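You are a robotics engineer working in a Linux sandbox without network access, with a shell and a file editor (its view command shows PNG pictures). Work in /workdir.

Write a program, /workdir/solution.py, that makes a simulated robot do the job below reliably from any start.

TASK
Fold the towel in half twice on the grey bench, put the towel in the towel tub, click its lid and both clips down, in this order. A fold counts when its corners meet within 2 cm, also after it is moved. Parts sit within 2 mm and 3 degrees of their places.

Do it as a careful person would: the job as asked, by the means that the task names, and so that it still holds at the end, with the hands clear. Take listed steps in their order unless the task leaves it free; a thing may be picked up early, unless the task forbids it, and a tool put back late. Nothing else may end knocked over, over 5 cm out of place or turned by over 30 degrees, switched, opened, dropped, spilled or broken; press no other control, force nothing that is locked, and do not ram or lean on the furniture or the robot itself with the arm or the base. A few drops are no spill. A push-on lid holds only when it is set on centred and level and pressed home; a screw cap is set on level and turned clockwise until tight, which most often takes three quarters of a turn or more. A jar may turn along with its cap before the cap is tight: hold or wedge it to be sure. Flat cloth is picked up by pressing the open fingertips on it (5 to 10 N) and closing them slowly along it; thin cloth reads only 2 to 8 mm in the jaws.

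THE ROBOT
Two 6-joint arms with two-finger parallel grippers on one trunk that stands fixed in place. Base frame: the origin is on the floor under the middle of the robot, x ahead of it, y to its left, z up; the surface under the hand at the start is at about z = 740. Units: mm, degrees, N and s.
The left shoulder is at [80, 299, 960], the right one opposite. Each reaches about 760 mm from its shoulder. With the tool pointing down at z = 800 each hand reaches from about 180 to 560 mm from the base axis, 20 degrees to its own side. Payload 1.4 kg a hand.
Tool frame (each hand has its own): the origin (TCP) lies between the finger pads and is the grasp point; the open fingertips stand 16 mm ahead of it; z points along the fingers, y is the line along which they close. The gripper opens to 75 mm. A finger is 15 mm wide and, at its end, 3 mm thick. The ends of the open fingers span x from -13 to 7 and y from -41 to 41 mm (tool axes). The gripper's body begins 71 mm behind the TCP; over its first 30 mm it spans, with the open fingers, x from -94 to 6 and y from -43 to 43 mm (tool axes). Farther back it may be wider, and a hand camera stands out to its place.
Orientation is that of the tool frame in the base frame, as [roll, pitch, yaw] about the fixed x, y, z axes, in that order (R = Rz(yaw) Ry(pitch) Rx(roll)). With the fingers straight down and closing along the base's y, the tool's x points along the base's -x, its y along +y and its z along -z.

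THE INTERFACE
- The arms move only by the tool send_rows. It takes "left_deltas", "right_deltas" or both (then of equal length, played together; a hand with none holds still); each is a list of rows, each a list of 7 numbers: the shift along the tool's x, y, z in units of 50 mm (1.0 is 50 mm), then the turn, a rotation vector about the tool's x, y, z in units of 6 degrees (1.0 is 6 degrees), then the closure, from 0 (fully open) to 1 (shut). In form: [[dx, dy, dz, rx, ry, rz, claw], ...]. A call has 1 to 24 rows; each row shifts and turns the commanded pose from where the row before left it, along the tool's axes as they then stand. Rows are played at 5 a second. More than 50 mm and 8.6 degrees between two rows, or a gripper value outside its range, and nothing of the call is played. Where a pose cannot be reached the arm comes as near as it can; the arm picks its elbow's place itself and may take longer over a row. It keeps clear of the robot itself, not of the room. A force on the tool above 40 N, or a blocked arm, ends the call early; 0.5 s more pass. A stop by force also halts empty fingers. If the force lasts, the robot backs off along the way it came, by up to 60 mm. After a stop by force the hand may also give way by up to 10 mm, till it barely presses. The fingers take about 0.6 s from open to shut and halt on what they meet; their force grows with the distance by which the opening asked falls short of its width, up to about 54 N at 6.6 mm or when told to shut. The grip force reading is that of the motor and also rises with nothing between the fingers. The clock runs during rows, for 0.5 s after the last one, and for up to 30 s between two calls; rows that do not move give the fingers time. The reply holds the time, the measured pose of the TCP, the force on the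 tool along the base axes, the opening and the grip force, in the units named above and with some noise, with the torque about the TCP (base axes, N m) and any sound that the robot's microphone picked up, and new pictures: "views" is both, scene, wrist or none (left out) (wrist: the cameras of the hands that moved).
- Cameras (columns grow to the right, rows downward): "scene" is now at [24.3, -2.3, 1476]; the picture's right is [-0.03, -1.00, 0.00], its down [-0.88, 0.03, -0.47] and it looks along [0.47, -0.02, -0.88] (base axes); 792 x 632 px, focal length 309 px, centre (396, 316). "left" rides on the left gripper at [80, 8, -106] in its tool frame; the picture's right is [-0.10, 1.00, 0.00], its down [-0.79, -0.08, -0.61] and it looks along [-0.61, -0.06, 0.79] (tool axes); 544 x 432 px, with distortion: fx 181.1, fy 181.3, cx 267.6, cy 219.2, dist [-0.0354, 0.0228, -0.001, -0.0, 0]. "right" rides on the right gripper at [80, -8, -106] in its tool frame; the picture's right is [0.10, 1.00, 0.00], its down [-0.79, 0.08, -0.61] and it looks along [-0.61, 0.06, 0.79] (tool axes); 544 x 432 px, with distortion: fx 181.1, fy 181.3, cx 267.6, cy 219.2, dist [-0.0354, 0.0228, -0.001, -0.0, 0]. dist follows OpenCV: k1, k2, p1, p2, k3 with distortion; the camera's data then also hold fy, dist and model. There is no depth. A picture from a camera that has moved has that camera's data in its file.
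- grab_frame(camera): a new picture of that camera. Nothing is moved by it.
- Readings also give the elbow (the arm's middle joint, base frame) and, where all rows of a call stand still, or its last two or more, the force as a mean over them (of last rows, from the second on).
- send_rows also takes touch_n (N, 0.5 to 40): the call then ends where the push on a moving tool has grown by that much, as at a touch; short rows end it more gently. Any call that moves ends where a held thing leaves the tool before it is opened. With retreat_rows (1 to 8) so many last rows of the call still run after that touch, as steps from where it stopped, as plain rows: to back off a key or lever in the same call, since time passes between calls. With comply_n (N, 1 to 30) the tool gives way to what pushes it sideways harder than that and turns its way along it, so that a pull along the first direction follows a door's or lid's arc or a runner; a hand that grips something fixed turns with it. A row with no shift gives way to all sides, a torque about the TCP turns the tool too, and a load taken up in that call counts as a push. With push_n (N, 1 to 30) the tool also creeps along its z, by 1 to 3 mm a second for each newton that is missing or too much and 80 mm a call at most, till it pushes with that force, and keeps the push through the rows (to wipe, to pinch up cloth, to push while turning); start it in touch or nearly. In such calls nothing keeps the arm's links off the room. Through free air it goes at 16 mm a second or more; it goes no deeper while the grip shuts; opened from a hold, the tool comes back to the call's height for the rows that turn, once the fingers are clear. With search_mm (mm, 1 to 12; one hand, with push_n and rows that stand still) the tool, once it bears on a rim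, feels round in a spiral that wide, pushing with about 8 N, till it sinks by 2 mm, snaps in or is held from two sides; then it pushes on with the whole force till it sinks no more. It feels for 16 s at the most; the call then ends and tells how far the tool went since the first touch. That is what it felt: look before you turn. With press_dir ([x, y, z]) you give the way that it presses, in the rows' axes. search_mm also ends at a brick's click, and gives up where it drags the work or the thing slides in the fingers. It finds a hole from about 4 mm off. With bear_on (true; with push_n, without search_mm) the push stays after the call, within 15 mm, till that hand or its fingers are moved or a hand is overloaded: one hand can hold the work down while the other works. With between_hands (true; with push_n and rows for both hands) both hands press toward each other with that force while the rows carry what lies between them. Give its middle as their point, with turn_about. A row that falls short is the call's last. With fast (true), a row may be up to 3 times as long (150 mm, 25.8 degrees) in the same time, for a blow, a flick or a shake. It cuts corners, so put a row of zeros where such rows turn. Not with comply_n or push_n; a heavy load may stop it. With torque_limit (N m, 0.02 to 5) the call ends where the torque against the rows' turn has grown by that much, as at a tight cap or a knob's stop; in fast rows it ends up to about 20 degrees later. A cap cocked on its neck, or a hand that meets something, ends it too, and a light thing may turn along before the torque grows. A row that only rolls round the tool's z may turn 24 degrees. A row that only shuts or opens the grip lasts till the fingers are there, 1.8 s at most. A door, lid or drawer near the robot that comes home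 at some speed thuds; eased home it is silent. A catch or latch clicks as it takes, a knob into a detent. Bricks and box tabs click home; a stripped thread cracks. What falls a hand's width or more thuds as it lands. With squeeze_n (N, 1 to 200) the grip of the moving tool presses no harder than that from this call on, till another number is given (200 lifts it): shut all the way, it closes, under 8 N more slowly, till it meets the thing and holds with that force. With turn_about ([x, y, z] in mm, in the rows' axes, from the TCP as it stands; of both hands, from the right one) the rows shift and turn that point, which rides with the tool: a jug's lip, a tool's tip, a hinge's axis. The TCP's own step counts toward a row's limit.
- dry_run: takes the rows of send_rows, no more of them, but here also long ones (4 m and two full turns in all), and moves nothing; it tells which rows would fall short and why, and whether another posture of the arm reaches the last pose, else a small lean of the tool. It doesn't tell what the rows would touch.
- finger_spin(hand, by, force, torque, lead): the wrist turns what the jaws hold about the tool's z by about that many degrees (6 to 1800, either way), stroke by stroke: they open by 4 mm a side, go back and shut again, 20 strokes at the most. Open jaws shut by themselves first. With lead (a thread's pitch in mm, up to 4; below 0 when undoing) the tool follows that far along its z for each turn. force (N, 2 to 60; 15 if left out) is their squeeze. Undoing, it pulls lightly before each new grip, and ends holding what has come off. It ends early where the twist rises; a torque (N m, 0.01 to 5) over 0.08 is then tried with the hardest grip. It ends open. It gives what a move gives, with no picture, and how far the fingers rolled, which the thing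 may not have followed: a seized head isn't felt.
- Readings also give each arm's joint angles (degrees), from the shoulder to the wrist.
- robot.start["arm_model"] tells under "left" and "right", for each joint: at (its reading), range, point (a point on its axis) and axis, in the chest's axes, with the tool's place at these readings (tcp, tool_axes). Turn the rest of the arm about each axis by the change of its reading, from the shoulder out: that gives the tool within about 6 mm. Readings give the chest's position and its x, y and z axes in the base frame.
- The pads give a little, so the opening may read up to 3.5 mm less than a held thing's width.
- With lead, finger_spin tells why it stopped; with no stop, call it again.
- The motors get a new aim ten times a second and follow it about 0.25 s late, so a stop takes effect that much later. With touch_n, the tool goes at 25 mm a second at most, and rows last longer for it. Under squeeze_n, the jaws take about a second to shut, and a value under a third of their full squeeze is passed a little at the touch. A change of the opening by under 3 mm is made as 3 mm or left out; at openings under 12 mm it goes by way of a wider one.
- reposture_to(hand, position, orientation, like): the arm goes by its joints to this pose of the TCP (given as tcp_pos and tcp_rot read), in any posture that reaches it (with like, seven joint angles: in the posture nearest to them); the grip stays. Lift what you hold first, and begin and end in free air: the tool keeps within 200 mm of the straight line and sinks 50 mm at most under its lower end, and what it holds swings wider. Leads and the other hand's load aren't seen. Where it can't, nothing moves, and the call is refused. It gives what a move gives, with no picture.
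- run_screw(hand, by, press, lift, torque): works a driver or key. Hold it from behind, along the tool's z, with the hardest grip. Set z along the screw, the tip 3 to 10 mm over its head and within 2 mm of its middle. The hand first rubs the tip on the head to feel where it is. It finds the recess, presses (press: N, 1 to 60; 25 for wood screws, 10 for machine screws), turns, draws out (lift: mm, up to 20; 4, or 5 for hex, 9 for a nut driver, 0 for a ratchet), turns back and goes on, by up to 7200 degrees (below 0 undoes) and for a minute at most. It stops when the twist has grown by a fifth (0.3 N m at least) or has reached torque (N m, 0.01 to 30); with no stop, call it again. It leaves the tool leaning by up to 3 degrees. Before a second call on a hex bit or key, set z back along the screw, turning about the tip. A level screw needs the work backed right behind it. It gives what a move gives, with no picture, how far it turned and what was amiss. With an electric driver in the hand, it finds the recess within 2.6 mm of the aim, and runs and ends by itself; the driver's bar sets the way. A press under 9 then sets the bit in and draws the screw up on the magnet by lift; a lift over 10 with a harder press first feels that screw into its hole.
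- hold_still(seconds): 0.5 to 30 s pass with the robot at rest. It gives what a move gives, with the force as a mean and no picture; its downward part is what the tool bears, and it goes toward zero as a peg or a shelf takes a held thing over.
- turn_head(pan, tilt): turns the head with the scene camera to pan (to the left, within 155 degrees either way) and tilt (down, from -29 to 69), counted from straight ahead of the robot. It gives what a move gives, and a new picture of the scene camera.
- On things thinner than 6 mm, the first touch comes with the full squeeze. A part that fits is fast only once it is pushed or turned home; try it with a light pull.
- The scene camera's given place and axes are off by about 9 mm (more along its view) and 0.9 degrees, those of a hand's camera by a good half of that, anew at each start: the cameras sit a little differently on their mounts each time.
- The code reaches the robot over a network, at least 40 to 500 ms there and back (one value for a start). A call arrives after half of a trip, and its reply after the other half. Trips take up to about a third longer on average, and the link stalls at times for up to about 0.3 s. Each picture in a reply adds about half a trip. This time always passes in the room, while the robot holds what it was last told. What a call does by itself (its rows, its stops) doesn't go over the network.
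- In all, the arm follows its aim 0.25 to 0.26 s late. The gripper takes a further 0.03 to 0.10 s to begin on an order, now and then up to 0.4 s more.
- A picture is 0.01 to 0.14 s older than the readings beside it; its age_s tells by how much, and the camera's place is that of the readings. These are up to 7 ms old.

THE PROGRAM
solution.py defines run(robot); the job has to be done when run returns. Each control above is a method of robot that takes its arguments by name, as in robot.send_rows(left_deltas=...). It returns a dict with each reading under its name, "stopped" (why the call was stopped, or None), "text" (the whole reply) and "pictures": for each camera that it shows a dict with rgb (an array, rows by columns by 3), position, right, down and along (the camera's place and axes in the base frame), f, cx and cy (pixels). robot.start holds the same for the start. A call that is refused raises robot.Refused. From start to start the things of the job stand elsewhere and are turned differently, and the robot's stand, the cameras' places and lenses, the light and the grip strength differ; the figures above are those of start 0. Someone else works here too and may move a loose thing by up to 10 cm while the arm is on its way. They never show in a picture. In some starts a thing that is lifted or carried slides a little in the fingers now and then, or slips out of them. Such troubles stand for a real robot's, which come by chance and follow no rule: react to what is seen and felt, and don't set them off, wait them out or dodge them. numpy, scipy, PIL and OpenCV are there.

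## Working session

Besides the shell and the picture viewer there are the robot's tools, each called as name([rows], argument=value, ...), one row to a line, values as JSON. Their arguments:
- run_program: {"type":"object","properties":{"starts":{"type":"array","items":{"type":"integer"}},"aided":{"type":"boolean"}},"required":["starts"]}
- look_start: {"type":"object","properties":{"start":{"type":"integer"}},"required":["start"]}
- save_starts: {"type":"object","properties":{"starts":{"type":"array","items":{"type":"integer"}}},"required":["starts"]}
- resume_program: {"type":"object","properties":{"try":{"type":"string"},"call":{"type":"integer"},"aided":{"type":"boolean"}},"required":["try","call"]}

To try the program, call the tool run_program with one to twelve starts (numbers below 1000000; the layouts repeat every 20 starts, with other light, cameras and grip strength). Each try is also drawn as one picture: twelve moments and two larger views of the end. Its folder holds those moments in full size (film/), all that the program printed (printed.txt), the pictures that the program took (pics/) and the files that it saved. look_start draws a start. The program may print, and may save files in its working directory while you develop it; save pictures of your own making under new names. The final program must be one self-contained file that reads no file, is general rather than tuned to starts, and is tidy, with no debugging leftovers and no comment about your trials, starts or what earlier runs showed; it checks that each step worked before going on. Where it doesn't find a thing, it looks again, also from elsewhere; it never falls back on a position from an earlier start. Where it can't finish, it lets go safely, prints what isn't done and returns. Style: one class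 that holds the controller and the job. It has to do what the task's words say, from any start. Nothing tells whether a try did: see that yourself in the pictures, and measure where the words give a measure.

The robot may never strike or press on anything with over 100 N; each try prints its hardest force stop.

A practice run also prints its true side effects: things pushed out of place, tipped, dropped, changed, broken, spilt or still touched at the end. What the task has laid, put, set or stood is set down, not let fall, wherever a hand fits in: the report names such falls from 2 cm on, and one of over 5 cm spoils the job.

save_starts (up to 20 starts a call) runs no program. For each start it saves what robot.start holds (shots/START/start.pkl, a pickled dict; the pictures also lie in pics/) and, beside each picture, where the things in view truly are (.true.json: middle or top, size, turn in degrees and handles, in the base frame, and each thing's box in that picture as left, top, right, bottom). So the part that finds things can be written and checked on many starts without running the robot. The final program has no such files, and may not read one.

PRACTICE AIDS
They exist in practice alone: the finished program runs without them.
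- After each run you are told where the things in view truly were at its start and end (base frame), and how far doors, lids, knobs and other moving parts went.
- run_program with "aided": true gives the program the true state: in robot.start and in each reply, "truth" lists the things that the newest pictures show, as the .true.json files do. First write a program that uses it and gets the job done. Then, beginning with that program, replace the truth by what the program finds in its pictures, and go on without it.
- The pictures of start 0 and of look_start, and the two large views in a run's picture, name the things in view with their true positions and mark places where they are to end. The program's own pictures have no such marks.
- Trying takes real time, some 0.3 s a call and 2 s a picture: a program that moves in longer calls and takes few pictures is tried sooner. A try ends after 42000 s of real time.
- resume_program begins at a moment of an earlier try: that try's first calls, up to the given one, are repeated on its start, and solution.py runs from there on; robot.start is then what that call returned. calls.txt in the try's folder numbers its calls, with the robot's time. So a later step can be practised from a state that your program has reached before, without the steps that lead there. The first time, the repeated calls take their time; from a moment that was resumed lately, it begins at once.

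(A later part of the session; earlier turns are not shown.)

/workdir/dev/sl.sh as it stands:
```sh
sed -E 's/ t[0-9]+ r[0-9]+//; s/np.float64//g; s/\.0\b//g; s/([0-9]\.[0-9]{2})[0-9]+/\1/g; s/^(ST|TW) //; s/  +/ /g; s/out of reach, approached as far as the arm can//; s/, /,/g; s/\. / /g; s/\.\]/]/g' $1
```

```bash
cd /workdir; cat > dev/tw.sh <<'E'
r=$1; shift
for s in $@; do echo -n "== $s: "; sh /workdir/dev/sl.sh /workdir/runs/${r}_start$s/log.txt | grep -vE "^off|smooth|SNAP" | sed -E 's/ \[\[.*\]\] d01,32,03,12://; s/^#[0-9]+ //; s/top [0-9.]+ //; s/ op / o/; s/; the commanded.*//; s/stopped in row//' | cut -c1-90 | tr '\n' '|'; echo; done
E
sh dev/tw.sh 012 0 1 20 21 16 36 12 4 32 24 6 26
```

```text
== 0: pinch 261 260 357 358 0.9 o2.2 1.9|hang 6 9 354 354 0.1 o2.2 1.9|fold1 6 3 358 358 0.49 o30.1 30.1|pinch 5 4 354 354 0.47 o75 5|up 5 7 228 227 0.29 o75 4.7|over 5 8 88 85 0.25 o75 4.7|down 5 7 61 61 0.25 o75 4.7|open 6 38 21 53 0.26 o75 35.6|fold2 5 7 4 12 0.27 o75 35.6|face 6 4 4 9 0.26 o75 35.6|half 7 13 7 21 0.17 o75 4|hang 6 15 8 22 0.07 o75 4|laid 8 15 6 23 0.24 o75 4|moved 4 3 3 8 0.26 o75 60.1|
== 1: pinch 262 261 357 359 0.89 o1.9 1.9|hang 5 13 355 356 0.08 o1.9 1.9|fold1 7 10 356 359 0.5 o30.1 29.8|pinch 7 11 354 354 0.48 o74.7 6.2|up 6 8 219 215 0.3 o74.7 5.9|over 6 9 83 81 0.26 o74.7 5.6|down 6 13 58 60 0.27 o74.7 5.6|open 7 8 3 9 0.26 o74.7 35.6|fold2 5 7 4 8 0.27 o74.7 35.6| >> 38 [' 4 (right hand): the held thing left the tool|pinch 8 3 15 24 0.25 o74.7 31.6| >> 39 [' 5 (right hand): the held thing left the tool|pinch 18 7 13 30 0.23 o74.7 16.1|pinch 21 6 11 32 0.23 o74.7 4.7|half 111 7 10 124 0.22 o74.7 4.7|hang 217 6 11 231 0.12 o74.7 4.7|laid 71 7 11 75 0.2 o74.7 4.7|moved 72 4 12 80 0.22 o74.7 59.5|
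== 20: pinch 262 260 358 358 0.9 o2.1 2.1|hang 11 12 355 356 0.11 o2.1 2.1|fold1 7 7 357 358 0.51 o30 30|pinch 5 10 356 356 0.48 o74.7 5.1|up 5 118 245 196 0.34 o74.7 2.1|over 5 74 93 140 0.27 o74.7 2.1|down 5 87 57 141 0.27 o74.7 2.1|open 5 83 60 141 0.27 o74.7 36.3|fold2 5 168 25 141 0.29 o74.7 36.3|pinch 23 124 28 93 0.22 o74.7 6.9|half 16 141 37 106 0.2 o74.7 6.3|hang 19 128 24 96 0.16 o74.7 6.3|laid 23 146 25 121 0.25 o74.7 6.3|moved 12 158 22 137 0.27 o74.7 60.3|
== 21: pinch 261 260 358 358 0.9 o2.2 1.9|hang 8 8 356 358 0.1 o2.2 1.9|fold1 7 5 357 358 0.5 o30.1 30|pinch 7 4 356 357 0.47 o75 2.4|up 7 51 228 201 0.29 o75 2.2|over 7 43 54 89 0.24 o75 2.2|down 7 34 58 88 0.24 o75 2.2|open 7 34 58 89 0.24 o75 36|fold2 7 64 34 35 0.27 o75 36.1|face 7 52 24 34 0.26 o75 36.6| >> 41 [' 5 (right hand): the held thing left the tool|half 6 60 32 29 0.25 o75 3.3|hang 5 58 32 29 0.12 o75 3.3|laid 11 35 32 16 0.24 o75 3.3|moved 5 58 35 35 0.26 o75 60.1|
== 16: pinch 262 262 356 358 0.9 o2.2 2|hang 8 15 355 356 0.1 o2.2 2|fold1 8 5 356 358 0.5 o30.2 30|face 8 5 357 359 0.5 o75 35.2|up 8 5 246 248 0.29 o75 2.4|over 9 5 79 83 0.24 o75 2.4|down 14 5 45 46 0.24 o75 2.4|open 8 5 30 24 0.26 o75 36.4|fold2 7 5 26 18 0.28 o75 36.4|pinch 17 8 19 17 0.24 o4.6 36.4|half 17 8 19 16 0.2 o4.6 36.4|hang 17 8 19 17 0.12 o4.6 36.4|laid 19 8 19 17 0.21 o4.6 36.4|moved 13 10 19 17 0.23 o59.6 36.4|
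== 36: pinch 262 261 357 358 0.89 o2 2|hang 7 9 354 357 0.1 o2 2|fold1 5 5 356 357 0.49 o29.9 29.9|face 5 5 356 358 0.5 o74.8 36.1|up 23 5 236 252 0.31 o74.8 2.4|over 5 5 60 64 0.26 o74.8 2.4|down 7 5 19 23 0.26 o74.8 2.4|open 6 5 7 7 0.26 o74.8 35.4|fold2 6 5 6 7 0.27 o74.8 35.4|pinch 19 8 11 28 0.2 o6.2 35.4|half 19 9 10 27 0.15 o5.9 35.4|hang 19 7 10 27 0.13 o5.9 35.4|laid 19 9 10 28 0.17 o5.9 35.4|moved 11 17 6 24 0.19 o59.6 35.4|
== 12: pinch 245 244 357 356 0.84 o2.2 1.9|hang 10 44 335 341 0.16 o2.2 1.9|fold1 16 2 357 356 0.5 o30 30|face 17 2 358 357 0.51 o74.9 38.6|up 19 2 245 248 0.3 o74.9 2.4|over 19 2 53 56 0.25 o74.9 2.4|down 23 2 25 21 0.26 o74.9 2.4|open 31 2 24 17 0.27 o74.9 36.5|fold2 25 2 23 12 0.28 o74.9 36.5| >> 39 [' 4 (right hand): the held thing left the tool|pinch 28 2 23 19 0.27 o74.9 27.4|pinch 28 8 19 25 0.24 o74.9 7.7|half 27 16 24 24 0.19 o74.9 6.7|hang 29 15 25 26 0.09 o74.9 6.7|laid 35 5 18 30 0.23 o74.9 5.5|moved 23 2 32 25 0.27 o74.9 60.5|
== 4: pinch 262 265 358 359 0.9 o2 2|hang 8 35 342 355 0.12 o2 2|fold1 12 18 357 358 0.51 o30 30|face 11 18 358 358 0.52 o75 37|up 10 19 229 230 0.29 o75 2.5|over 11 18 72 79 0.24 o75 2.5|down 11 18 32 41 0.26 o75 2.5|open 8 18 26 33 0.27 o75 36.5|fold2 6 18 22 26 0.28 o75 36.5|pinch 7 10 26 15 0.25 o3.2 36.5|half 12 82 24 84 0.23 o3.2 36.5|hang 12 231 24 218 0.14 o3.2 36.5|laid 13 46 25 67 0.2 o3.2 36.5|moved 4 39 32 72 0.22 o60.2 36.5|
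== 32: pinch 261 264 356 357 0.89 o2.1 1.8|hang 34 38 350 345 0.1 o2.1 1.8|fold1 47 32 357 356 0.52 o30 30|pinch 46 29 308 312 0.46 o75 3.3|hang 39 15 40 19 0.09 o75 3.3|down 50 15 36 34 0.25 o75 3.6|fold2 50 15 35 34 0.27 o75 30.6|pinch 31 3 18 27 0.22 o6.3 30.6|half 28 8 10 30 0.18 o4.2 30.6|hang 28 7 10 29 0.11 o4.2 30.6|laid 31 7 9 30 0.21 o4.2 30.6|moved 45 14 30 32 0.24 o60.3 30.6|
== 24: pinch 262 261 358 359 0.9 o2 2|hang 8 11 354 358 0.09 o2 2|fold1 5 5 357 358 0.5 o30 30|pinch 5 10 299 306 0.41 o74.9 3|hang 6 23 38 27 0.07 o74.9 3|down 13 22 25 19 0.25 o74.9 3|fold2 13 21 26 19 0.28 o74.9 30| >> 33 [' 5 (right hand): the held thing left the tool|pinch 12 15 24 19 0.28 o74.9 22.8|pinch 10 11 20 19 0.28 o74.9 7.6|half 12 67 58 21 0.27 o74.9 2.3|hang 12 154 203 162 0.25 o74.9 2.3|laid 12 176 41 147 0.24 o74.9 2.3|moved 12 176 40 147 0.25 o74.9 60.4|
== 6: pinch 260 261 357 359 0.88 o2.1 1.8|hang 6 6 356 356 0.08 o2.1 1.8|fold1 7 6 356 359 0.52 o30 30|face 7 6 356 359 0.53 o75 35.1|hang 7 3 355 356 0.05 o75 2.4|turn 7 8 264 268 0.33 o75 2.4|down 8 8 39 36 0.26 o75 2.4|fold2 7 8 10 9 0.27 o75 36.6|pinch 30 13 45 13 0.26 o75 9.6|half 31 89 120 14 0.22 o75 4.8|hang 28 169 199 14 0.11 o75 4.8|laid 22 141 138 11 0.22 o75 4.8|moved 9 112 112 6 0.18 o75 59.7|
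== 26: pinch 261 262 357 359 0.89 o2 2|hang 6 8 355 359 0.09 o2 1.7|fold1 5 6 356 358 0.51 o29.9 29.9|pinch 6 9 353 353 0.49 o75.1 4.1|hang 16 7 283 284 0.09 o75.1 4.1|turn 17 10 239 242 0.26 o75.1 4.1|down 18 35 59 65 0.21 o75.1 4.1|fold2 22 44 43 53 0.21 o75.1 36|pinch 24 24 45 54 0.16 o7.5 36|half 22 28 45 62 0.15 o7.1 36|hang 21 29 46 64 0.12 o7.1 36|laid 28 29 34 59 0.16 o7.1 36|moved 22 27 35 61 0.19 o60.2 36|
```

```bash
cd /workdir; ls; ls dev; ls runs | tail -30; wc -l dev/*.py; cat dev/core.py
```

```text
__pycache__
dev
pics
runs
shots
solution.py
start0
tab.py
a1.py
a10.py
a11.py
a2.py
a3.py
a4.py
a5.py
a6.py
a7.py
a8.py
a9.py
arm0.py
base0.py
base1.py
core.py
e1.py
e2.py
e3.py
e4.py
e5.py
e6.py
e7.py
e8.py
e9.py
exp.py
fake.py
grip.pkl
ids.py
kin.py
lid.py
mk.sh
mont.py
poses.pkl
r1.py
sl.sh
tw.sh
vis.py
010_start10
010_start12
010_start16
010_start17
010_start19
010_start2
010_start4
010_start6
010_start7
010_start8
011_start0
011_start1
011_start12
011_start15
011_start3
011_start5
011_start7
011_start9
012_start0
012_start1
012_start12
012_start16
012_start20
012_start21
012_start24
012_start26
012_start32
012_start36
012_start4
012_start6
    24 dev/a1.py
    13 dev/a10.py
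    13 dev/a11.py
    23 dev/a2.py
    22 dev/a3.py
    87 dev/a4.py
    24 dev/a5.py
    26 dev/a6.py
    16 dev/a7.py
    31 dev/a8.py
    18 dev/a9.py
     1 dev/arm0.py
    87 dev/base0.py
    61 dev/base1.py
   538 dev/core.py
    37 dev/e1.py
    28 dev/e2.py
    62 dev/e3.py
    25 dev/e4.py
    56 dev/e5.py
     7 dev/e6.py
    76 dev/e7.py
    58 dev/e8.py
    95 dev/e9.py
    36 dev/exp.py
    24 dev/fake.py
     3 dev/ids.py
    49 dev/kin.py
    49 dev/lid.py
    13 dev/mont.py
    12 dev/r1.py
    75 dev/vis.py
  1689 total
"""Fold the towel twice, put it in its tub, and close the tub's lid and both clips."""
import cv2
import numpy as np
from scipy import ndimage
from scipy.linalg import block_diag
from scipy.spatial.transform import Rotation

HANDS = ("left", "right")
X, Y, Z = np.eye(3)
DOWN = np.diag([-1.0, 1.0, -1.0])

# The robot. Lengths are in mm, angles in degrees, forces in N.
JOINTS = [0, 1, 3, 4, 5, 6]
STIFFNESS = np.array([80, 80, 80, 10, 10, 10]) * 1000 * np.pi / 180
TIP = 16.0
FULL_OPENING = 75.0
CAMERA_MOUNT = {"left": (79.53, 7.81, -105.61), "right": (79.56, -7.79, -106.62)}
# Edges of the left gripper that its camera sees: the jaw they ride on, and their ends (tool frame, open).
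GRIPPER_EDGES = np.array([
    (-1, 6.4, -44.4, -10.8, 6.4, -62.2, -54.0), (-1, -8.0, -37.4, 12.0, -53.7, -39.9, -39.5),
    (-1, 6.2, -40.4, 12.9, 6.2, -43.7, -5.5), (-1, -1.9, -62.2, -62.0, -36.4, -62.4, -61.8),
    (1, 6.2, 43.0, -7.1, 6.0, 59.1, -45.8), (1, -4.9, 37.3, 15.6, -45.5, 39.3, -30.1),
    (1, 6.1, 40.8, 11.7, 6.1, 44.4, -8.8), (1, 4.7, 61.7, -50.8, 4.2, 62.2, -64.6),
    (1, 6.9, 24.9, -64.0, 6.8, 6.5, -64.0), (0, -0.7, -17.9, -70.4, -0.9, 0.0, -70.4),
    (0, -22.7, -36.9, -85.7, -44.8, -36.9, -85.7), (0, -28.5, 36.8, -85.8, -70.0, 37.0, -85.6)])

# The things of the job.
BENCH = 740.0
LID_SIZE = (234.0, 218.0, 16.0)
LID_PROFILE = ((0, 2), (0, 10), (1, 12), (3, 13))
HANDLE_GRIP = 21.0
CLIP_PIVOT = (119.0, 10.0)
SEAT = 49.0
TUB_RIM = (223.0, 207.0, 11.5)
TUB_WALL = 3.0
TUB_HEIGHT = 58.0

# What is estimated from the pictures, with how far each figure may be off before any is seen.
ARM_DOUBT = (1.0, 1.5, 2.0, 2.0, 1.5, 2.5, 0.5, 0.5, 0.5, 0.5)
DOUBTS = {"scene": (10, 10, 14, 1, 1, 1), "left": ARM_DOUBT, "right": ARM_DOUBT,
          "lid": (40, 40, 0.1, 0.05, 0.05, 8), "tub": (40, 40, 8)}
JOINT_PLAY = 0.2


class Failed(Exception):
    """A step of the job could not be done."""


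def unit(v):
    v = np.asarray(v, float)
    return v / (np.linalg.norm(v, axis=-1, keepdims=True) + 1e-12)


def turned(vector):
    """The rotation matrix of a rotation vector in degrees."""
    return cv2.Rodrigues(np.radians(np.asarray(vector, float)))[0]


def turn_of(matrix):
    """The rotation vector, in degrees, of a rotation matrix."""
    return np.degrees(Rotation.from_matrix(matrix).as_rotvec())


def heading(v):
    return np.degrees(np.arctan2(v[1], v[0]))


def toward(angle):
    return np.array([np.cos(np.radians(angle)), np.sin(np.radians(angle)), 0.0])


def wrapped(angle, period):
    return (angle + period / 2) % period - period / 2


def facing(yaw=0.0, tilt=0.0, way=0.0):
    """Fingers down and turned by yaw, then swung by tilt toward the heading `way`."""
    return turned(toward(way - 90) * tilt) @ turned(Z * yaw) @ DOWN


def over(point, height):
    return np.array([point[0], point[1], BENCH + height])


def rounded_rectangle(length, width, radius, per_side=24):
    """Points round a rounded rectangle, and their outward normals."""
    points, normals = [], []
    for k in range(4):
        a, b = (length, width) if k % 2 == 0 else (width, length)
        quarter = turned(Z * 90 * k)
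        for t in np.linspace(-1, 1, per_side):
            points.append(quarter @ [a / 2, t * (b / 2 - radius), 0])
            normals.append(quarter @ X)
        for angle in (18, 36, 54, 72):
            points.append(quarter @ ([a / 2 - radius, b / 2 - radius, 0] + radius * toward(angle)))
            normals.append(quarter @ toward(angle))
    return np.array(points), np.array(normals)


def project(cam, points):
    local = (np.asarray(points, float) - cam["p"]) @ cam["R"]
    depth = np.maximum(local[..., 2], 1.0)
    x, y = local[..., 0] / depth, local[..., 1] / depth
    k1, k2, p1, p2, _ = cam["D"]
    r = x * x + y * y
    gain = 1 + k1 * r + k2 * r * r
    u = x * gain + 2 * p1 * x * y + p2 * (r + 2 * x * x)
    v = y * gain + p1 * (r + 2 * y * y) + 2 * p2 * x * y
    return np.stack([u, v], -1) * np.diag(cam["K"])[:2] + cam["K"][:2, 2]


def on_plane(cam, pixels, z):
    """Where the rays through these pixels meet the level plane at z."""
    flat = cv2.undistortPointsIter(np.asarray(pixels, float).reshape(-1, 1, 2), cam["K"], cam["D"],
                                   None, None, (3, 30, 1e-6)).reshape(-1, 2)
    rays = np.c_[flat, np.ones(len(flat))] @ cam["R"].T
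    return cam["p"] + rays * ((z - cam["p"][2]) / np.minimum(rays[:, 2], -0.01))[:, None]


def sample(image, pixels):
    if image.ndim == 3:
        return np.stack([sample(image[..., k], pixels) for k in range(3)], -1)
    return ndimage.map_coordinates(image, [pixels[..., 1], pixels[..., 0]], order=1, mode="nearest")


def in_picture(cam, pixels, margin=4):
    size = np.array(cam["image"].shape[1::-1])
    return ((pixels > margin) & (pixels < size - 1 - margin)).all(-1)


def white_balanced(rgb):
    """The picture with its grey parts made neutral and brought to a brightness of about 128."""
    image = rgb.astype(np.float32)
    some = image[::3, ::3].reshape(-1, 3)
    level = some.mean(1)
    grey = some[(level > 60) & (some.max(1) < 250) & (np.ptp(some, axis=1) < 0.25 * level)]
    if len(grey) < 100:
        return image
    cast = np.median(grey / grey.mean(1, keepdims=True), 0)
    return image / cast * np.float32(128 / np.median(grey))


def tint(colours, name):
    """How much of the named colour each pixel has; over 1 where it plainly has it."""
    r, g, b = np.moveaxis(colours + 4, -1, 0)
    if name == "green":
        return np.minimum((g / r - 1) / 0.2, (g / b - 1) / 0.1)
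    if name == "blue":
        return np.minimum(np.minimum((b / r - 1) / 0.4, (b / g - 1) / 0.2), (b - r) / 18)
    return np.minimum(np.minimum((g / b - 1) / 0.4, (g / r - 0.6) / 0.08), r / g)


def patch_outline(view, colour):
    """The pixels round the largest patch of this colour, anticlockwise; None if there is none."""
    mask = (tint(cv2.GaussianBlur(view["image"], (0, 0), 0.8), colour) > 1).astype(np.uint8)
    mask = cv2.morphologyEx(mask, cv2.MORPH_OPEN, np.ones((3, 3), np.uint8))
    patches = cv2.findContours(mask, cv2.RETR_EXTERNAL, cv2.CHAIN_APPROX_NONE)[0]
    if not patches or max(map(cv2.contourArea, patches)) < 150:
        return None
    return max(patches, key=cv2.contourArea)[:, 0]


def peak(strength, offsets, border):
    """The offset of each row's highest value, between samples, and that value (0 where it is no peak)."""
    j = strength[:, border:-border].argmax(1) + border
    before, top, after = (strength[np.arange(len(j)), j + k] for k in (-1, 0, 1))
    shift = np.clip(0.5 * (before - after) / (before - 2 * top + after - 1e-9), -1, 1)
    return offsets[j] + shift * (offsets[1] - offsets[0]), top * (top >= np.maximum(before, after))


def across(cam, points, tangents):
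    """The pixels of points on an outline that runs anticlockwise, and its outward normals in the picture."""
    pixels = project(cam, points)
    along = unit(project(cam, points + tangents) - pixels)
    return pixels, along[:, ::-1] * [-1, 1]


def colour_edges(cam, pixels, normals, reach, colour):
    """Where, along each normal, the colour gives way to the grey of bench, wall or tub."""
    offsets = np.arange(-reach - 3, reach + 3.1, 0.5)
    strips = sample(cam["image"], pixels[:, None] + normals[:, None] * offsets[:, None])
    chroma = strips @ {"blue": (-1, 0, 1), "green": (-0.6, 1, -0.4), "yellow": (0.5, 0.5, -1)}[colour]
    offset, strength = peak(-ndimage.gaussian_filter1d(chroma, 1.6, axis=1, order=1), offsets, 6)
    found = pixels + normals * offset[:, None]
    inner, outer = sample(cam["image"], found - 3 * normals), sample(cam["image"], found + 3.5 * normals)
    grey = (np.ptp(outer, axis=1) < 0.2 * outer.mean(1)) & (outer.mean(1) > 60)
    return found, (strength > 0) & (tint(inner, colour) > 1) & grey & in_picture(cam, found)


def bright_lines(cam, pixels, normals, reach, widths):
    """Where, along each normal, a pale line of about this width in pixels stands out."""
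    offsets = np.arange(-reach - 1, reach + 1.1, 0.5)
    grey = cv2.GaussianBlur(cam["image"].min(2), (0, 0), 0.6)
    side = (widths / 2 + 1.5)[:, None]
    before, middle, after = (sample(grey, pixels[:, None] + normals[:, None] * (offsets + k * side)[..., None])
                             for k in (-1, 0, 1))
    offset, strength = peak(ndimage.gaussian_filter1d(middle - np.maximum(before, after), 1, axis=1), offsets, 2)
    found = pixels + normals * offset[:, None]
    return found, (strength > 4) & (sample(grey, found) > 90) & in_picture(cam, found)


def robust_step(misses, x, active, prior, information, tolerance):
    """One linearised, outlier-proof least-squares step; gives the new x, its information, and the misses."""
    r = misses(x)
    slopes = np.zeros((len(r), len(x)))
    for k in active:
        slopes[:, k] = (misses(x + 1e-3 * (np.arange(len(x)) == k)) - r) / 1e-3
    step = np.zeros(len(x))
    for width in tolerance * np.array([8, 4, 2, 1.5, 1, 1, 1]):
        weighted = slopes.T / (1 + ((r + slopes @ step) / width) ** 2) ** 2
        total = weighted @ slopes + information
        step = -np.linalg.solve(total, weighted @ r + information @ (x - prior))
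    return x + step, total, r + slopes @ step


class TowelPacker:
    """The controller and the job. Poses are those of the fingertips, where they truly are."""

    def __init__(self, robot):
        self.robot = robot
        self.reply = robot.start
        chest = np.array(robot.start["chest position"], float)
        self.arms = {}
        for hand in HANDS:
            model = robot.start["arm_model"][hand]
            axes = turned(turn_of(np.array(model["tool_axes"]).T))
            self.arms[hand] = dict(
                at=np.array(model["at"])[JOINTS], range=np.array(model["range"])[JOINTS],
                points=np.array(model["point"])[JOINTS] + chest, axes=unit(model["axis"])[JOINTS],
                tip=model["tcp"] + chest + TIP * axes[:, 2], R=axes)
        ends = np.cumsum([len(d) for d in DOUBTS.values()])
        self.slots = {name: np.arange(end - len(DOUBTS[name]), end) for name, end in zip(DOUBTS, ends)}
        self.state = np.zeros(ends[-1])
        self.covariance = np.diag(np.concatenate(list(DOUBTS.values())) ** 2.0)
        self.mounts, self.sent, self.aim = {}, {}, {}
        self.heard = []
        for hand in HANDS:
            self.take_over(hand, robot.start[hand + "_opening"])

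    # ---- Kinematics ----

    def forward(self, hand, q):
        """The fingertips' pose at these joint angles, with each joint's point and axis."""
        arm = self.arms[hand]
        R, shift, points, axes = np.eye(3), np.zeros(3), [], []
        for point, axis, angle in zip(arm["points"], arm["axes"], q - arm["at"]):
            points.append(R @ point + shift)
            axes.append(R @ axis)
            R = R @ turned(axis * angle)
            shift = points[-1] - R @ point
        return R @ arm["tip"] + shift, R @ arm["R"], np.array(points), np.array(axes)

    def inverse(self, hand, p, R, q):
        """The joint angles near q that give this pose, and by how much they miss it."""
        for _ in range(40):
            now, axes_now, points, axes = self.forward(hand, q)
            miss = np.r_[p - now, 200 * np.radians(turn_of(R @ axes_now.T))]
            if np.linalg.norm(miss) < 0.03:
                break
            slopes = np.vstack([np.cross(axes, now - points).T, 200 * axes.T])
            step = np.degrees(np.linalg.solve(slopes.T @ slopes + 25 * np.eye(6), slopes.T @ miss))
            q = np.clip(q + step * min(1, 20 / np.abs(step).max()), *self.arms[hand]["range"].T)
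        return q, np.linalg.norm(miss)

    def read_pose(self, hand):
        R = Rotation.from_euler("xyz", self.reply[hand + "_tcp_rot"], degrees=True).as_matrix()
        return self.reply[hand + "_tcp_pos"] + TIP * R[:, 2], R

    def joints(self, hand):
        return self.inverse(hand, *self.read_pose(hand), np.array(self.reply[hand + "_joint angles"])[JOINTS])[0]

    def joint_errors(self, hand, q, state):
        """True joint angles less the read ones: an offset each, and a sag under the arm's weight."""
        tip, R, points, axes = self.forward(hand, q)
        levers = -np.cross(axes, tip - R @ [40, 0, 120] - points)[1:5, 2] / [300, 300, 100, 100]
        figures = state[self.slots[hand]]
        return figures[:6] + np.r_[0, figures[6:] * levers, 0]

    def pose(self, hand):
        q = self.joints(hand)
        return self.forward(hand, q + self.joint_errors(hand, q, self.state))[:2]

    # ---- Motion ----

    def take_over(self, hand, opening):
        """Go on from where the hand is, as the robot does at the start and after a stop."""
        self.sent[hand] = self.read_pose(hand)
        p, R = self.pose(hand)
        self.aim[hand] = dict(p=p, R=R, opening=opening, force=np.zeros(3), trim=np.zeros(6))

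    def order(self, hand, aim, q):
        """The pose to ask for so that the soft arm stands at the aim and pushes with the aim's force."""
        q, _ = self.inverse(hand, aim["p"], aim["R"], q)
        tip, _, points, axes = self.forward(hand, q)
        wound = np.cross(axes, tip - points) @ aim["force"] / STIFFNESS
        return self.forward(hand, q - self.joint_errors(hand, q, self.state) + wound + aim["trim"])[:2], q

    def move(self, step=30.0, turn=7.0, hold=0, **paths):
        """Lead the named hands through their waypoints; what a waypoint leaves out stays. False if cut short."""
        paths = {hand: path if isinstance(path, list) else [path] for hand, path in paths.items()}
        aims = [{hand: self.aim[hand] for hand in paths}]
        for k in range(max(map(len, paths.values()))):
            old = aims[-1]
            new = {hand: {**old[hand], **path[min(k, len(path) - 1)]} for hand, path in paths.items()}
            turns = {hand: turn_of(new[hand]["R"] @ old[hand]["R"].T) for hand in paths}
            count = int(np.ceil(max(max(np.linalg.norm(new[h]["p"] - old[h]["p"]) / step,
                                        np.linalg.norm(new[h]["force"] - old[h]["force"]) / 2.0,
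                                        np.linalg.norm(turns[h]) / turn, 1) for h in paths) - 1e-6))
            for t in np.arange(1, count + 1) / count:
                aims.append({h: {key: turned(turns[h] * t) @ value if key == "R" else value + (new[h][key] - value) * t
                                 for key, value in old[h].items()} for h in paths})
        aims = aims[1:] + aims[-1:] * hold
        return all(self.play(aims[k:k + 24]) for k in range(0, len(aims), 24))

    def play(self, aims):
        rows = {}
        for hand in aims[0]:
            q, rows[hand + "_deltas"] = self.joints(hand), []
            p, R = self.sent[hand]
            for aim in aims:
                (to_p, to_R), q = self.order(hand, aim[hand], q)
                shift, turn = R.T @ (to_p - TIP * to_R[:, 2] - p) + TIP * Z, turn_of(R.T @ to_R)
                part = 1 / max(1, np.linalg.norm(shift) / 49.5, np.linalg.norm(turn) / 8.5)
                claw = np.clip(1 - aim[hand]["opening"] / FULL_OPENING, 0, 1)
                rows[hand + "_deltas"].append(np.r_[shift * part / 50, turn * part / 6, claw].tolist())
                tcp, R = p + R @ (shift * part - TIP * Z), R @ turned(turn * part)
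                p = tcp + TIP * R[:, 2]
            self.sent[hand], self.aim[hand] = (p, R), aims[-1][hand]
        self.reply = self.robot.send_rows(**rows)
        self.heard += [line for line in self.reply["text"].splitlines() if "heard" in line]
        if self.reply["stopped"] or "out of reach" in self.reply["text"]:
            for hand in aims[0]:
                self.take_over(hand, self.aim[hand]["opening"])
            return False
        return True

    # ---- Cameras ----

    def view(self, name, picture=None):
        """A picture of the named camera, a new one unless it is given, with what is needed to place it."""
        picture = picture or self.robot.grab_frame(camera=name)["pictures"][name]
        K = np.array([[picture["f"], 0, picture["cx"]], [0, picture.get("fy", picture["f"]), picture["cy"]], [0, 0, 1]])
        R = turned(turn_of(np.array([picture["right"], picture["down"], picture["along"]]).T))
        view = dict(name=name, K=K, D=np.array(picture.get("dist", [0] * 5), float), R=R,
                    p=np.array(picture["position"], float), image=white_balanced(picture["rgb"]))
        if name in HANDS:
            view.update(q=self.joints(name), play=np.zeros(6))
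            if name not in self.mounts:
                self.find_mount(view)
        return view

    def camera(self, view, state=None):
        """The view, placed where its camera truly was."""
        state = np.r_[self.state, view.get("play", np.zeros(6))] if state is None else state
        name = view["name"]
        if name == "scene":
            error = state[self.slots[name]]
            return {**view, "p": view["p"] + view["R"] @ error[:3], "R": view["R"] @ turned(error[3:])}
        p, R = self.forward(name, view["q"] + self.joint_errors(name, view["q"], state) + state[-6:])[:2]
        return {**view, "p": p + R @ self.mounts[name][0], "R": R @ self.mounts[name][1]}

    def find_mount(self, view):
        """Find how a hand's camera sits on it from the edges of the gripper in its picture."""
        hand = view["name"]
        R, p = self.read_pose(hand)[1].T @ view["R"], np.array(CAMERA_MOUNT[hand])
        jaws = GRIPPER_EDGES[:, :1] * Y * (self.reply[hand + "_opening"] - FULL_OPENING) / 2
        mirror = (1, 1, 1) if hand == "left" else (1, -1, 1)
        first, last = (GRIPPER_EDGES[:, 1:4] + jaws) * mirror, (GRIPPER_EDGES[:, 4:] + jaws) * mirror
        points, tangents = np.linspace(first, last, 7).reshape(-1, 3), np.tile(unit(last - first), (7, 1))
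        image = np.sqrt(view["image"] * 255)

        def placed(x):
            return {**view, "p": p + x[:3], "R": turned(x[3:]) @ R}

        normals = across(placed(np.zeros(6)), points, tangents)[1]
        down, right = np.gradient(cv2.GaussianBlur(image, (0, 0), 1.5), axis=(0, 1))
        shifts = np.stack(np.meshgrid(*[np.arange(-14.4, 14.5, 1.2)] * 3), -1).reshape(-1, 3)
        pixels = np.rint(project(placed(np.zeros(6)), points - shifts[:, None])).astype(int)
        u, v = np.moveaxis(np.clip(pixels, 0, np.array(image.shape[1::-1]) - 1), -1, 0)
        contrast = np.linalg.norm(right[v, u] * normals[:, :1] + down[v, u] * normals[:, 1:], axis=-1)
        x = np.r_[shifts[np.minimum(contrast, 15).sum(1).argmax()], 0, 0, 0]
        for reach in (4, 3, 2, 1.5):
            pixels, normals = across(placed(x), points, tangents)
            offsets = np.arange(-reach - 2, reach + 2.1, 0.5)
            strips = sample(image, pixels[:, None] + normals[:, None] * offsets[:, None])
            slope = np.linalg.norm(ndimage.gaussian_filter1d(strips, 1.6, axis=1, order=1), axis=-1)
            offset, strength = peak(slope, offsets, 4)
            x = robust_step(lambda x: (((project(placed(x), points) - pixels) * normals).sum(1) - offset)[strength > 3] * 2,
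                            x, range(6), 0, np.diag(np.array([4, 4, 4, 0.35, 0.35, 0.35]) ** -2.0), reach)[0]
        self.mounts[hand] = (placed(x)["p"] - TIP * Z, placed(x)["R"])

    def blob(self, view, colour, height):
        """The outline of the largest patch of this colour, laid on the plane so high over the bench."""
        outline = patch_outline(view, colour)
        return None if outline is None else on_plane(self.camera(view), outline, BENCH + height)[:, :2].astype(np.float32)

    # ---- The estimate of cameras, arms and things ----

    def suppose(self, name, value, doubt=None):
        """Forget what was known of a thing, and start again from a rough place."""
        slot = self.slots[name]
        self.state[slot] = value
        self.covariance[slot, :] = self.covariance[:, slot] = 0
        self.covariance[slot, slot] = np.square(doubt or DOUBTS[name])

    def lid_pose(self, state=None):
        """The middle of the lid's underside, and its axes, of which x runs from clip to clip."""
        x, y, height, roll, pitch, yaw = (self.state if state is None else state)[self.slots["lid"]]
        return over((x, y), height), turned((roll, pitch, 0)) @ turned(Z * yaw)

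    def lid_edges(self, cam, state, reach):
        ring, outward = rounded_rectangle(*LID_SIZE)
        rings = np.array([ring - outward * inset + Z * height for inset, height in LID_PROFILE])
        p, R = self.lid_pose(state)
        normals = across(cam, rings[0] @ R.T + p, np.cross(Z, outward) @ R.T)[1]
        outermost = (project(cam, rings @ R.T + p) * normals).sum(2).argmax(0)
        local = rings[outermost, np.arange(len(ring))]

        def model(state):
            p, R = self.lid_pose(state)
            return local @ R.T + p

        return model, normals, *colour_edges(cam, project(cam, model(state)), normals, reach, "blue"), 1.0

    def tub_pose(self, state=None):
        """The middle of the tub's rim, and its axes, of which x runs from catch to catch."""
        x, y, yaw = (self.state if state is None else state)[self.slots["tub"]]
        return over((x, y), TUB_HEIGHT), turned(Z * yaw)

    def tub_edges(self, cam, state, reach):
        ring, outward = rounded_rectangle(*TUB_RIM)

        def model(state, local=ring):
            p, R = self.tub_pose(state)
            return local @ R.T + p

        pixels, normals = across(cam, model(state), np.cross(Z, outward) @ self.tub_pose(state)[1].T)
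        widths = np.abs(((project(cam, model(state, ring + TUB_WALL * outward)) - pixels) * normals).sum(1))
        return model, normals, *bright_lines(cam, pixels, normals, reach, widths), 1.0

    def towel_edges(self, cam, state, reach):
        view, traced, normals = self.tracing

        def model(state, pixels=traced):
            return on_plane(self.camera(view, state), pixels, BENCH + 1.5)

        pixels, normals = across(cam, model(state), model(state, traced + normals[:, ::-1] * [1, -1]) - model(state))
        return model, normals, *colour_edges(cam, pixels, normals, reach, "green"), 3.0

    def trace_towel(self, view):
        """Keep the towel's outline in a scene picture as a landmark for the hands' cameras."""
        outline = ndimage.gaussian_filter1d(patch_outline(view, "green").astype(float), 3, axis=0, mode="wrap")
        chosen = np.linspace(1, len(outline) - 2, 90).astype(int)
        normals = unit(outline[chosen + 1] - outline[chosen - 1])[:, ::-1] * [-1, 1]
        found, good = colour_edges(view, outline[chosen], normals, 2, "green")
        self.tracing = view, found[good], normals[good]

    def refine(self, view, things, reaches=(12, 6, 3, 2)):
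        """Fit the things' outlines to a picture and learn from it. Gives the share of each outline that fits."""
        prior = np.r_[self.state, np.zeros(6)]
        information = block_diag(np.linalg.inv(self.covariance), np.eye(6) / JOINT_PLAY ** 2)
        active = np.concatenate([slot for name, slot in self.slots.items() if name in ("scene", view["name"], *things)]
                                + [len(self.state) + np.arange(6)])
        state = prior
        for reach in reaches:
            cam, parts = self.camera(view, state), []
            for name in things:
                model, normals, found, good, roughness = getattr(self, name + "_edges")(cam, state, reach)
                points = model(state)
                per_mm = np.linalg.norm([((project(cam, points + axis) - project(cam, points)) * normals).sum(1)
                                         for axis in (X, Y, Z)], axis=0)
                parts.append((model, good, found[good], (normals / np.hypot(1.0, roughness * per_mm)[:, None])[good]))

            def misses(state):
                cam = self.camera(view, state)
                return np.concatenate([((project(cam, model(state)[good]) - found) * scaled).sum(1)
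                                       for model, good, found, scaled in parts])

            state, total, rest = robust_step(misses, state, active, prior, information, max(reach / 4, 0.8))
        self.state, view["play"] = state[:-6], state[-6:]
        self.covariance = np.linalg.inv(total)[:-6, :-6]
        rests = np.split(rest, np.cumsum([part[1].sum() for part in parts]))
        return [(np.abs(r) < 0.7).sum() / len(part[1]) for r, part in zip(rests, parts)]

    def sight_lid(self, view, height=0.0):
        """The lid's rough place and turn in a picture, or None."""
        outline = self.blob(view, "blue", height + 10)
        if outline is None or not 0.6 < cv2.contourArea(outline) / (LID_SIZE[0] * LID_SIZE[1]) < 1.4:
            return None
        centre, _, yaw = cv2.minAreaRect(outline)
        cam, yellow = self.camera(view), tint(view["image"], "yellow").clip(0, 1)
        patch = np.array([(side * x, y, 0) for side in (-1, 1) for x in range(110, 155, 4) for y in (-20, 0, 20)])
        yaw = max((yaw, yaw + 90), key=lambda a: sample(
            yellow, project(cam, patch @ turned(Z * a).T + over(centre, height + 12))).sum())
        return np.array([*centre, height, 0, 0, yaw])

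    def sight_tub(self, view):
        """The tub's rough place and turn in a scene picture, found by its thin pale rim, or None."""
        cell, half = 2.5, 64
        grey = cv2.GaussianBlur(view["image"].min(2), (0, 0), 0.6)
        palest = np.clip((grey / cv2.dilate(grey + 1, np.ones((11, 11))) - 0.8) / 0.12, 0, 1) * (grey > 90)
        thin = np.clip(grey - cv2.GaussianBlur(grey, (0, 0), 1.6), 0, 8) * palest
        grid = np.stack(np.broadcast_arrays(*np.ogrid[150:1000:cell, -450:750:cell], BENCH + TUB_HEIGHT), -1)
        plan = sample(thin, project(self.camera(view), grid)).astype(np.float32)
        best = (0, None)
        for yaw in np.arange(-45, 135, 2.0):
            ring = (rounded_rectangle(*TUB_RIM)[0] @ turned(Z * yaw).T)[:, 1::-1] / cell + half
            shape = cv2.polylines(np.zeros((2 * half + 1,) * 2, np.uint8), [np.int32(ring * 16)], True, 255, 1, cv2.LINE_AA, 4)
            shape = shape.astype(np.float32) / float(shape.sum())
            _, score, _, (j, i) = cv2.minMaxLoc(cv2.filter2D(plan, -1, shape - cv2.GaussianBlur(shape, (0, 0), 3)))
            if score > best[0]:
                best = score, np.r_[grid[i, j, :2], yaw]
        self.tub_score = best[0]
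        return best[1] if best[0] > 1.2 else None

    def sight_towel(self, view):
        """The corners of the spread towel in a picture, anticlockwise from the near right one, or None."""
        outline = self.blob(view, "green", 2)
        if outline is None:
            return None
        box = cv2.boxPoints(cv2.minAreaRect(outline))
        corners = np.array([outline[np.linalg.norm(outline - corner, axis=1).argmin()] for corner in box], float)
        return corners[np.argsort([heading(corner - box.mean(0)) for corner in box])]

    def reaches(self, hand, p, R):
        q, miss = self.inverse(hand, p, R, np.array([0, 30, 80, 60, 90, 0.0]))
        return miss < 0.5 and q[2] > 28 and abs(q[3]) < 80 and 15 < q[4] < 165 and abs(q[5]) < 110

    def leaning(self, hand, points, yaw, way, least=0):
        """The least lean toward `way` with which the hand reaches all these points."""
        for tilt in range(least, 65, 5):
            if all(self.reaches(hand, p, facing(yaw, tilt, way)) for p in points):
                return tilt
        raise Failed(f"the {hand} hand cannot reach {np.round(points[0])}")

    def park(self, *hands):
        self.move(45, 8, **{hand: dict(p=np.array([260, 560 * side, 980.0]), R=facing(50 * side), force=np.zeros(3))
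                            for hand, side in zip(HANDS, (1, -1)) if hand in hands})
```

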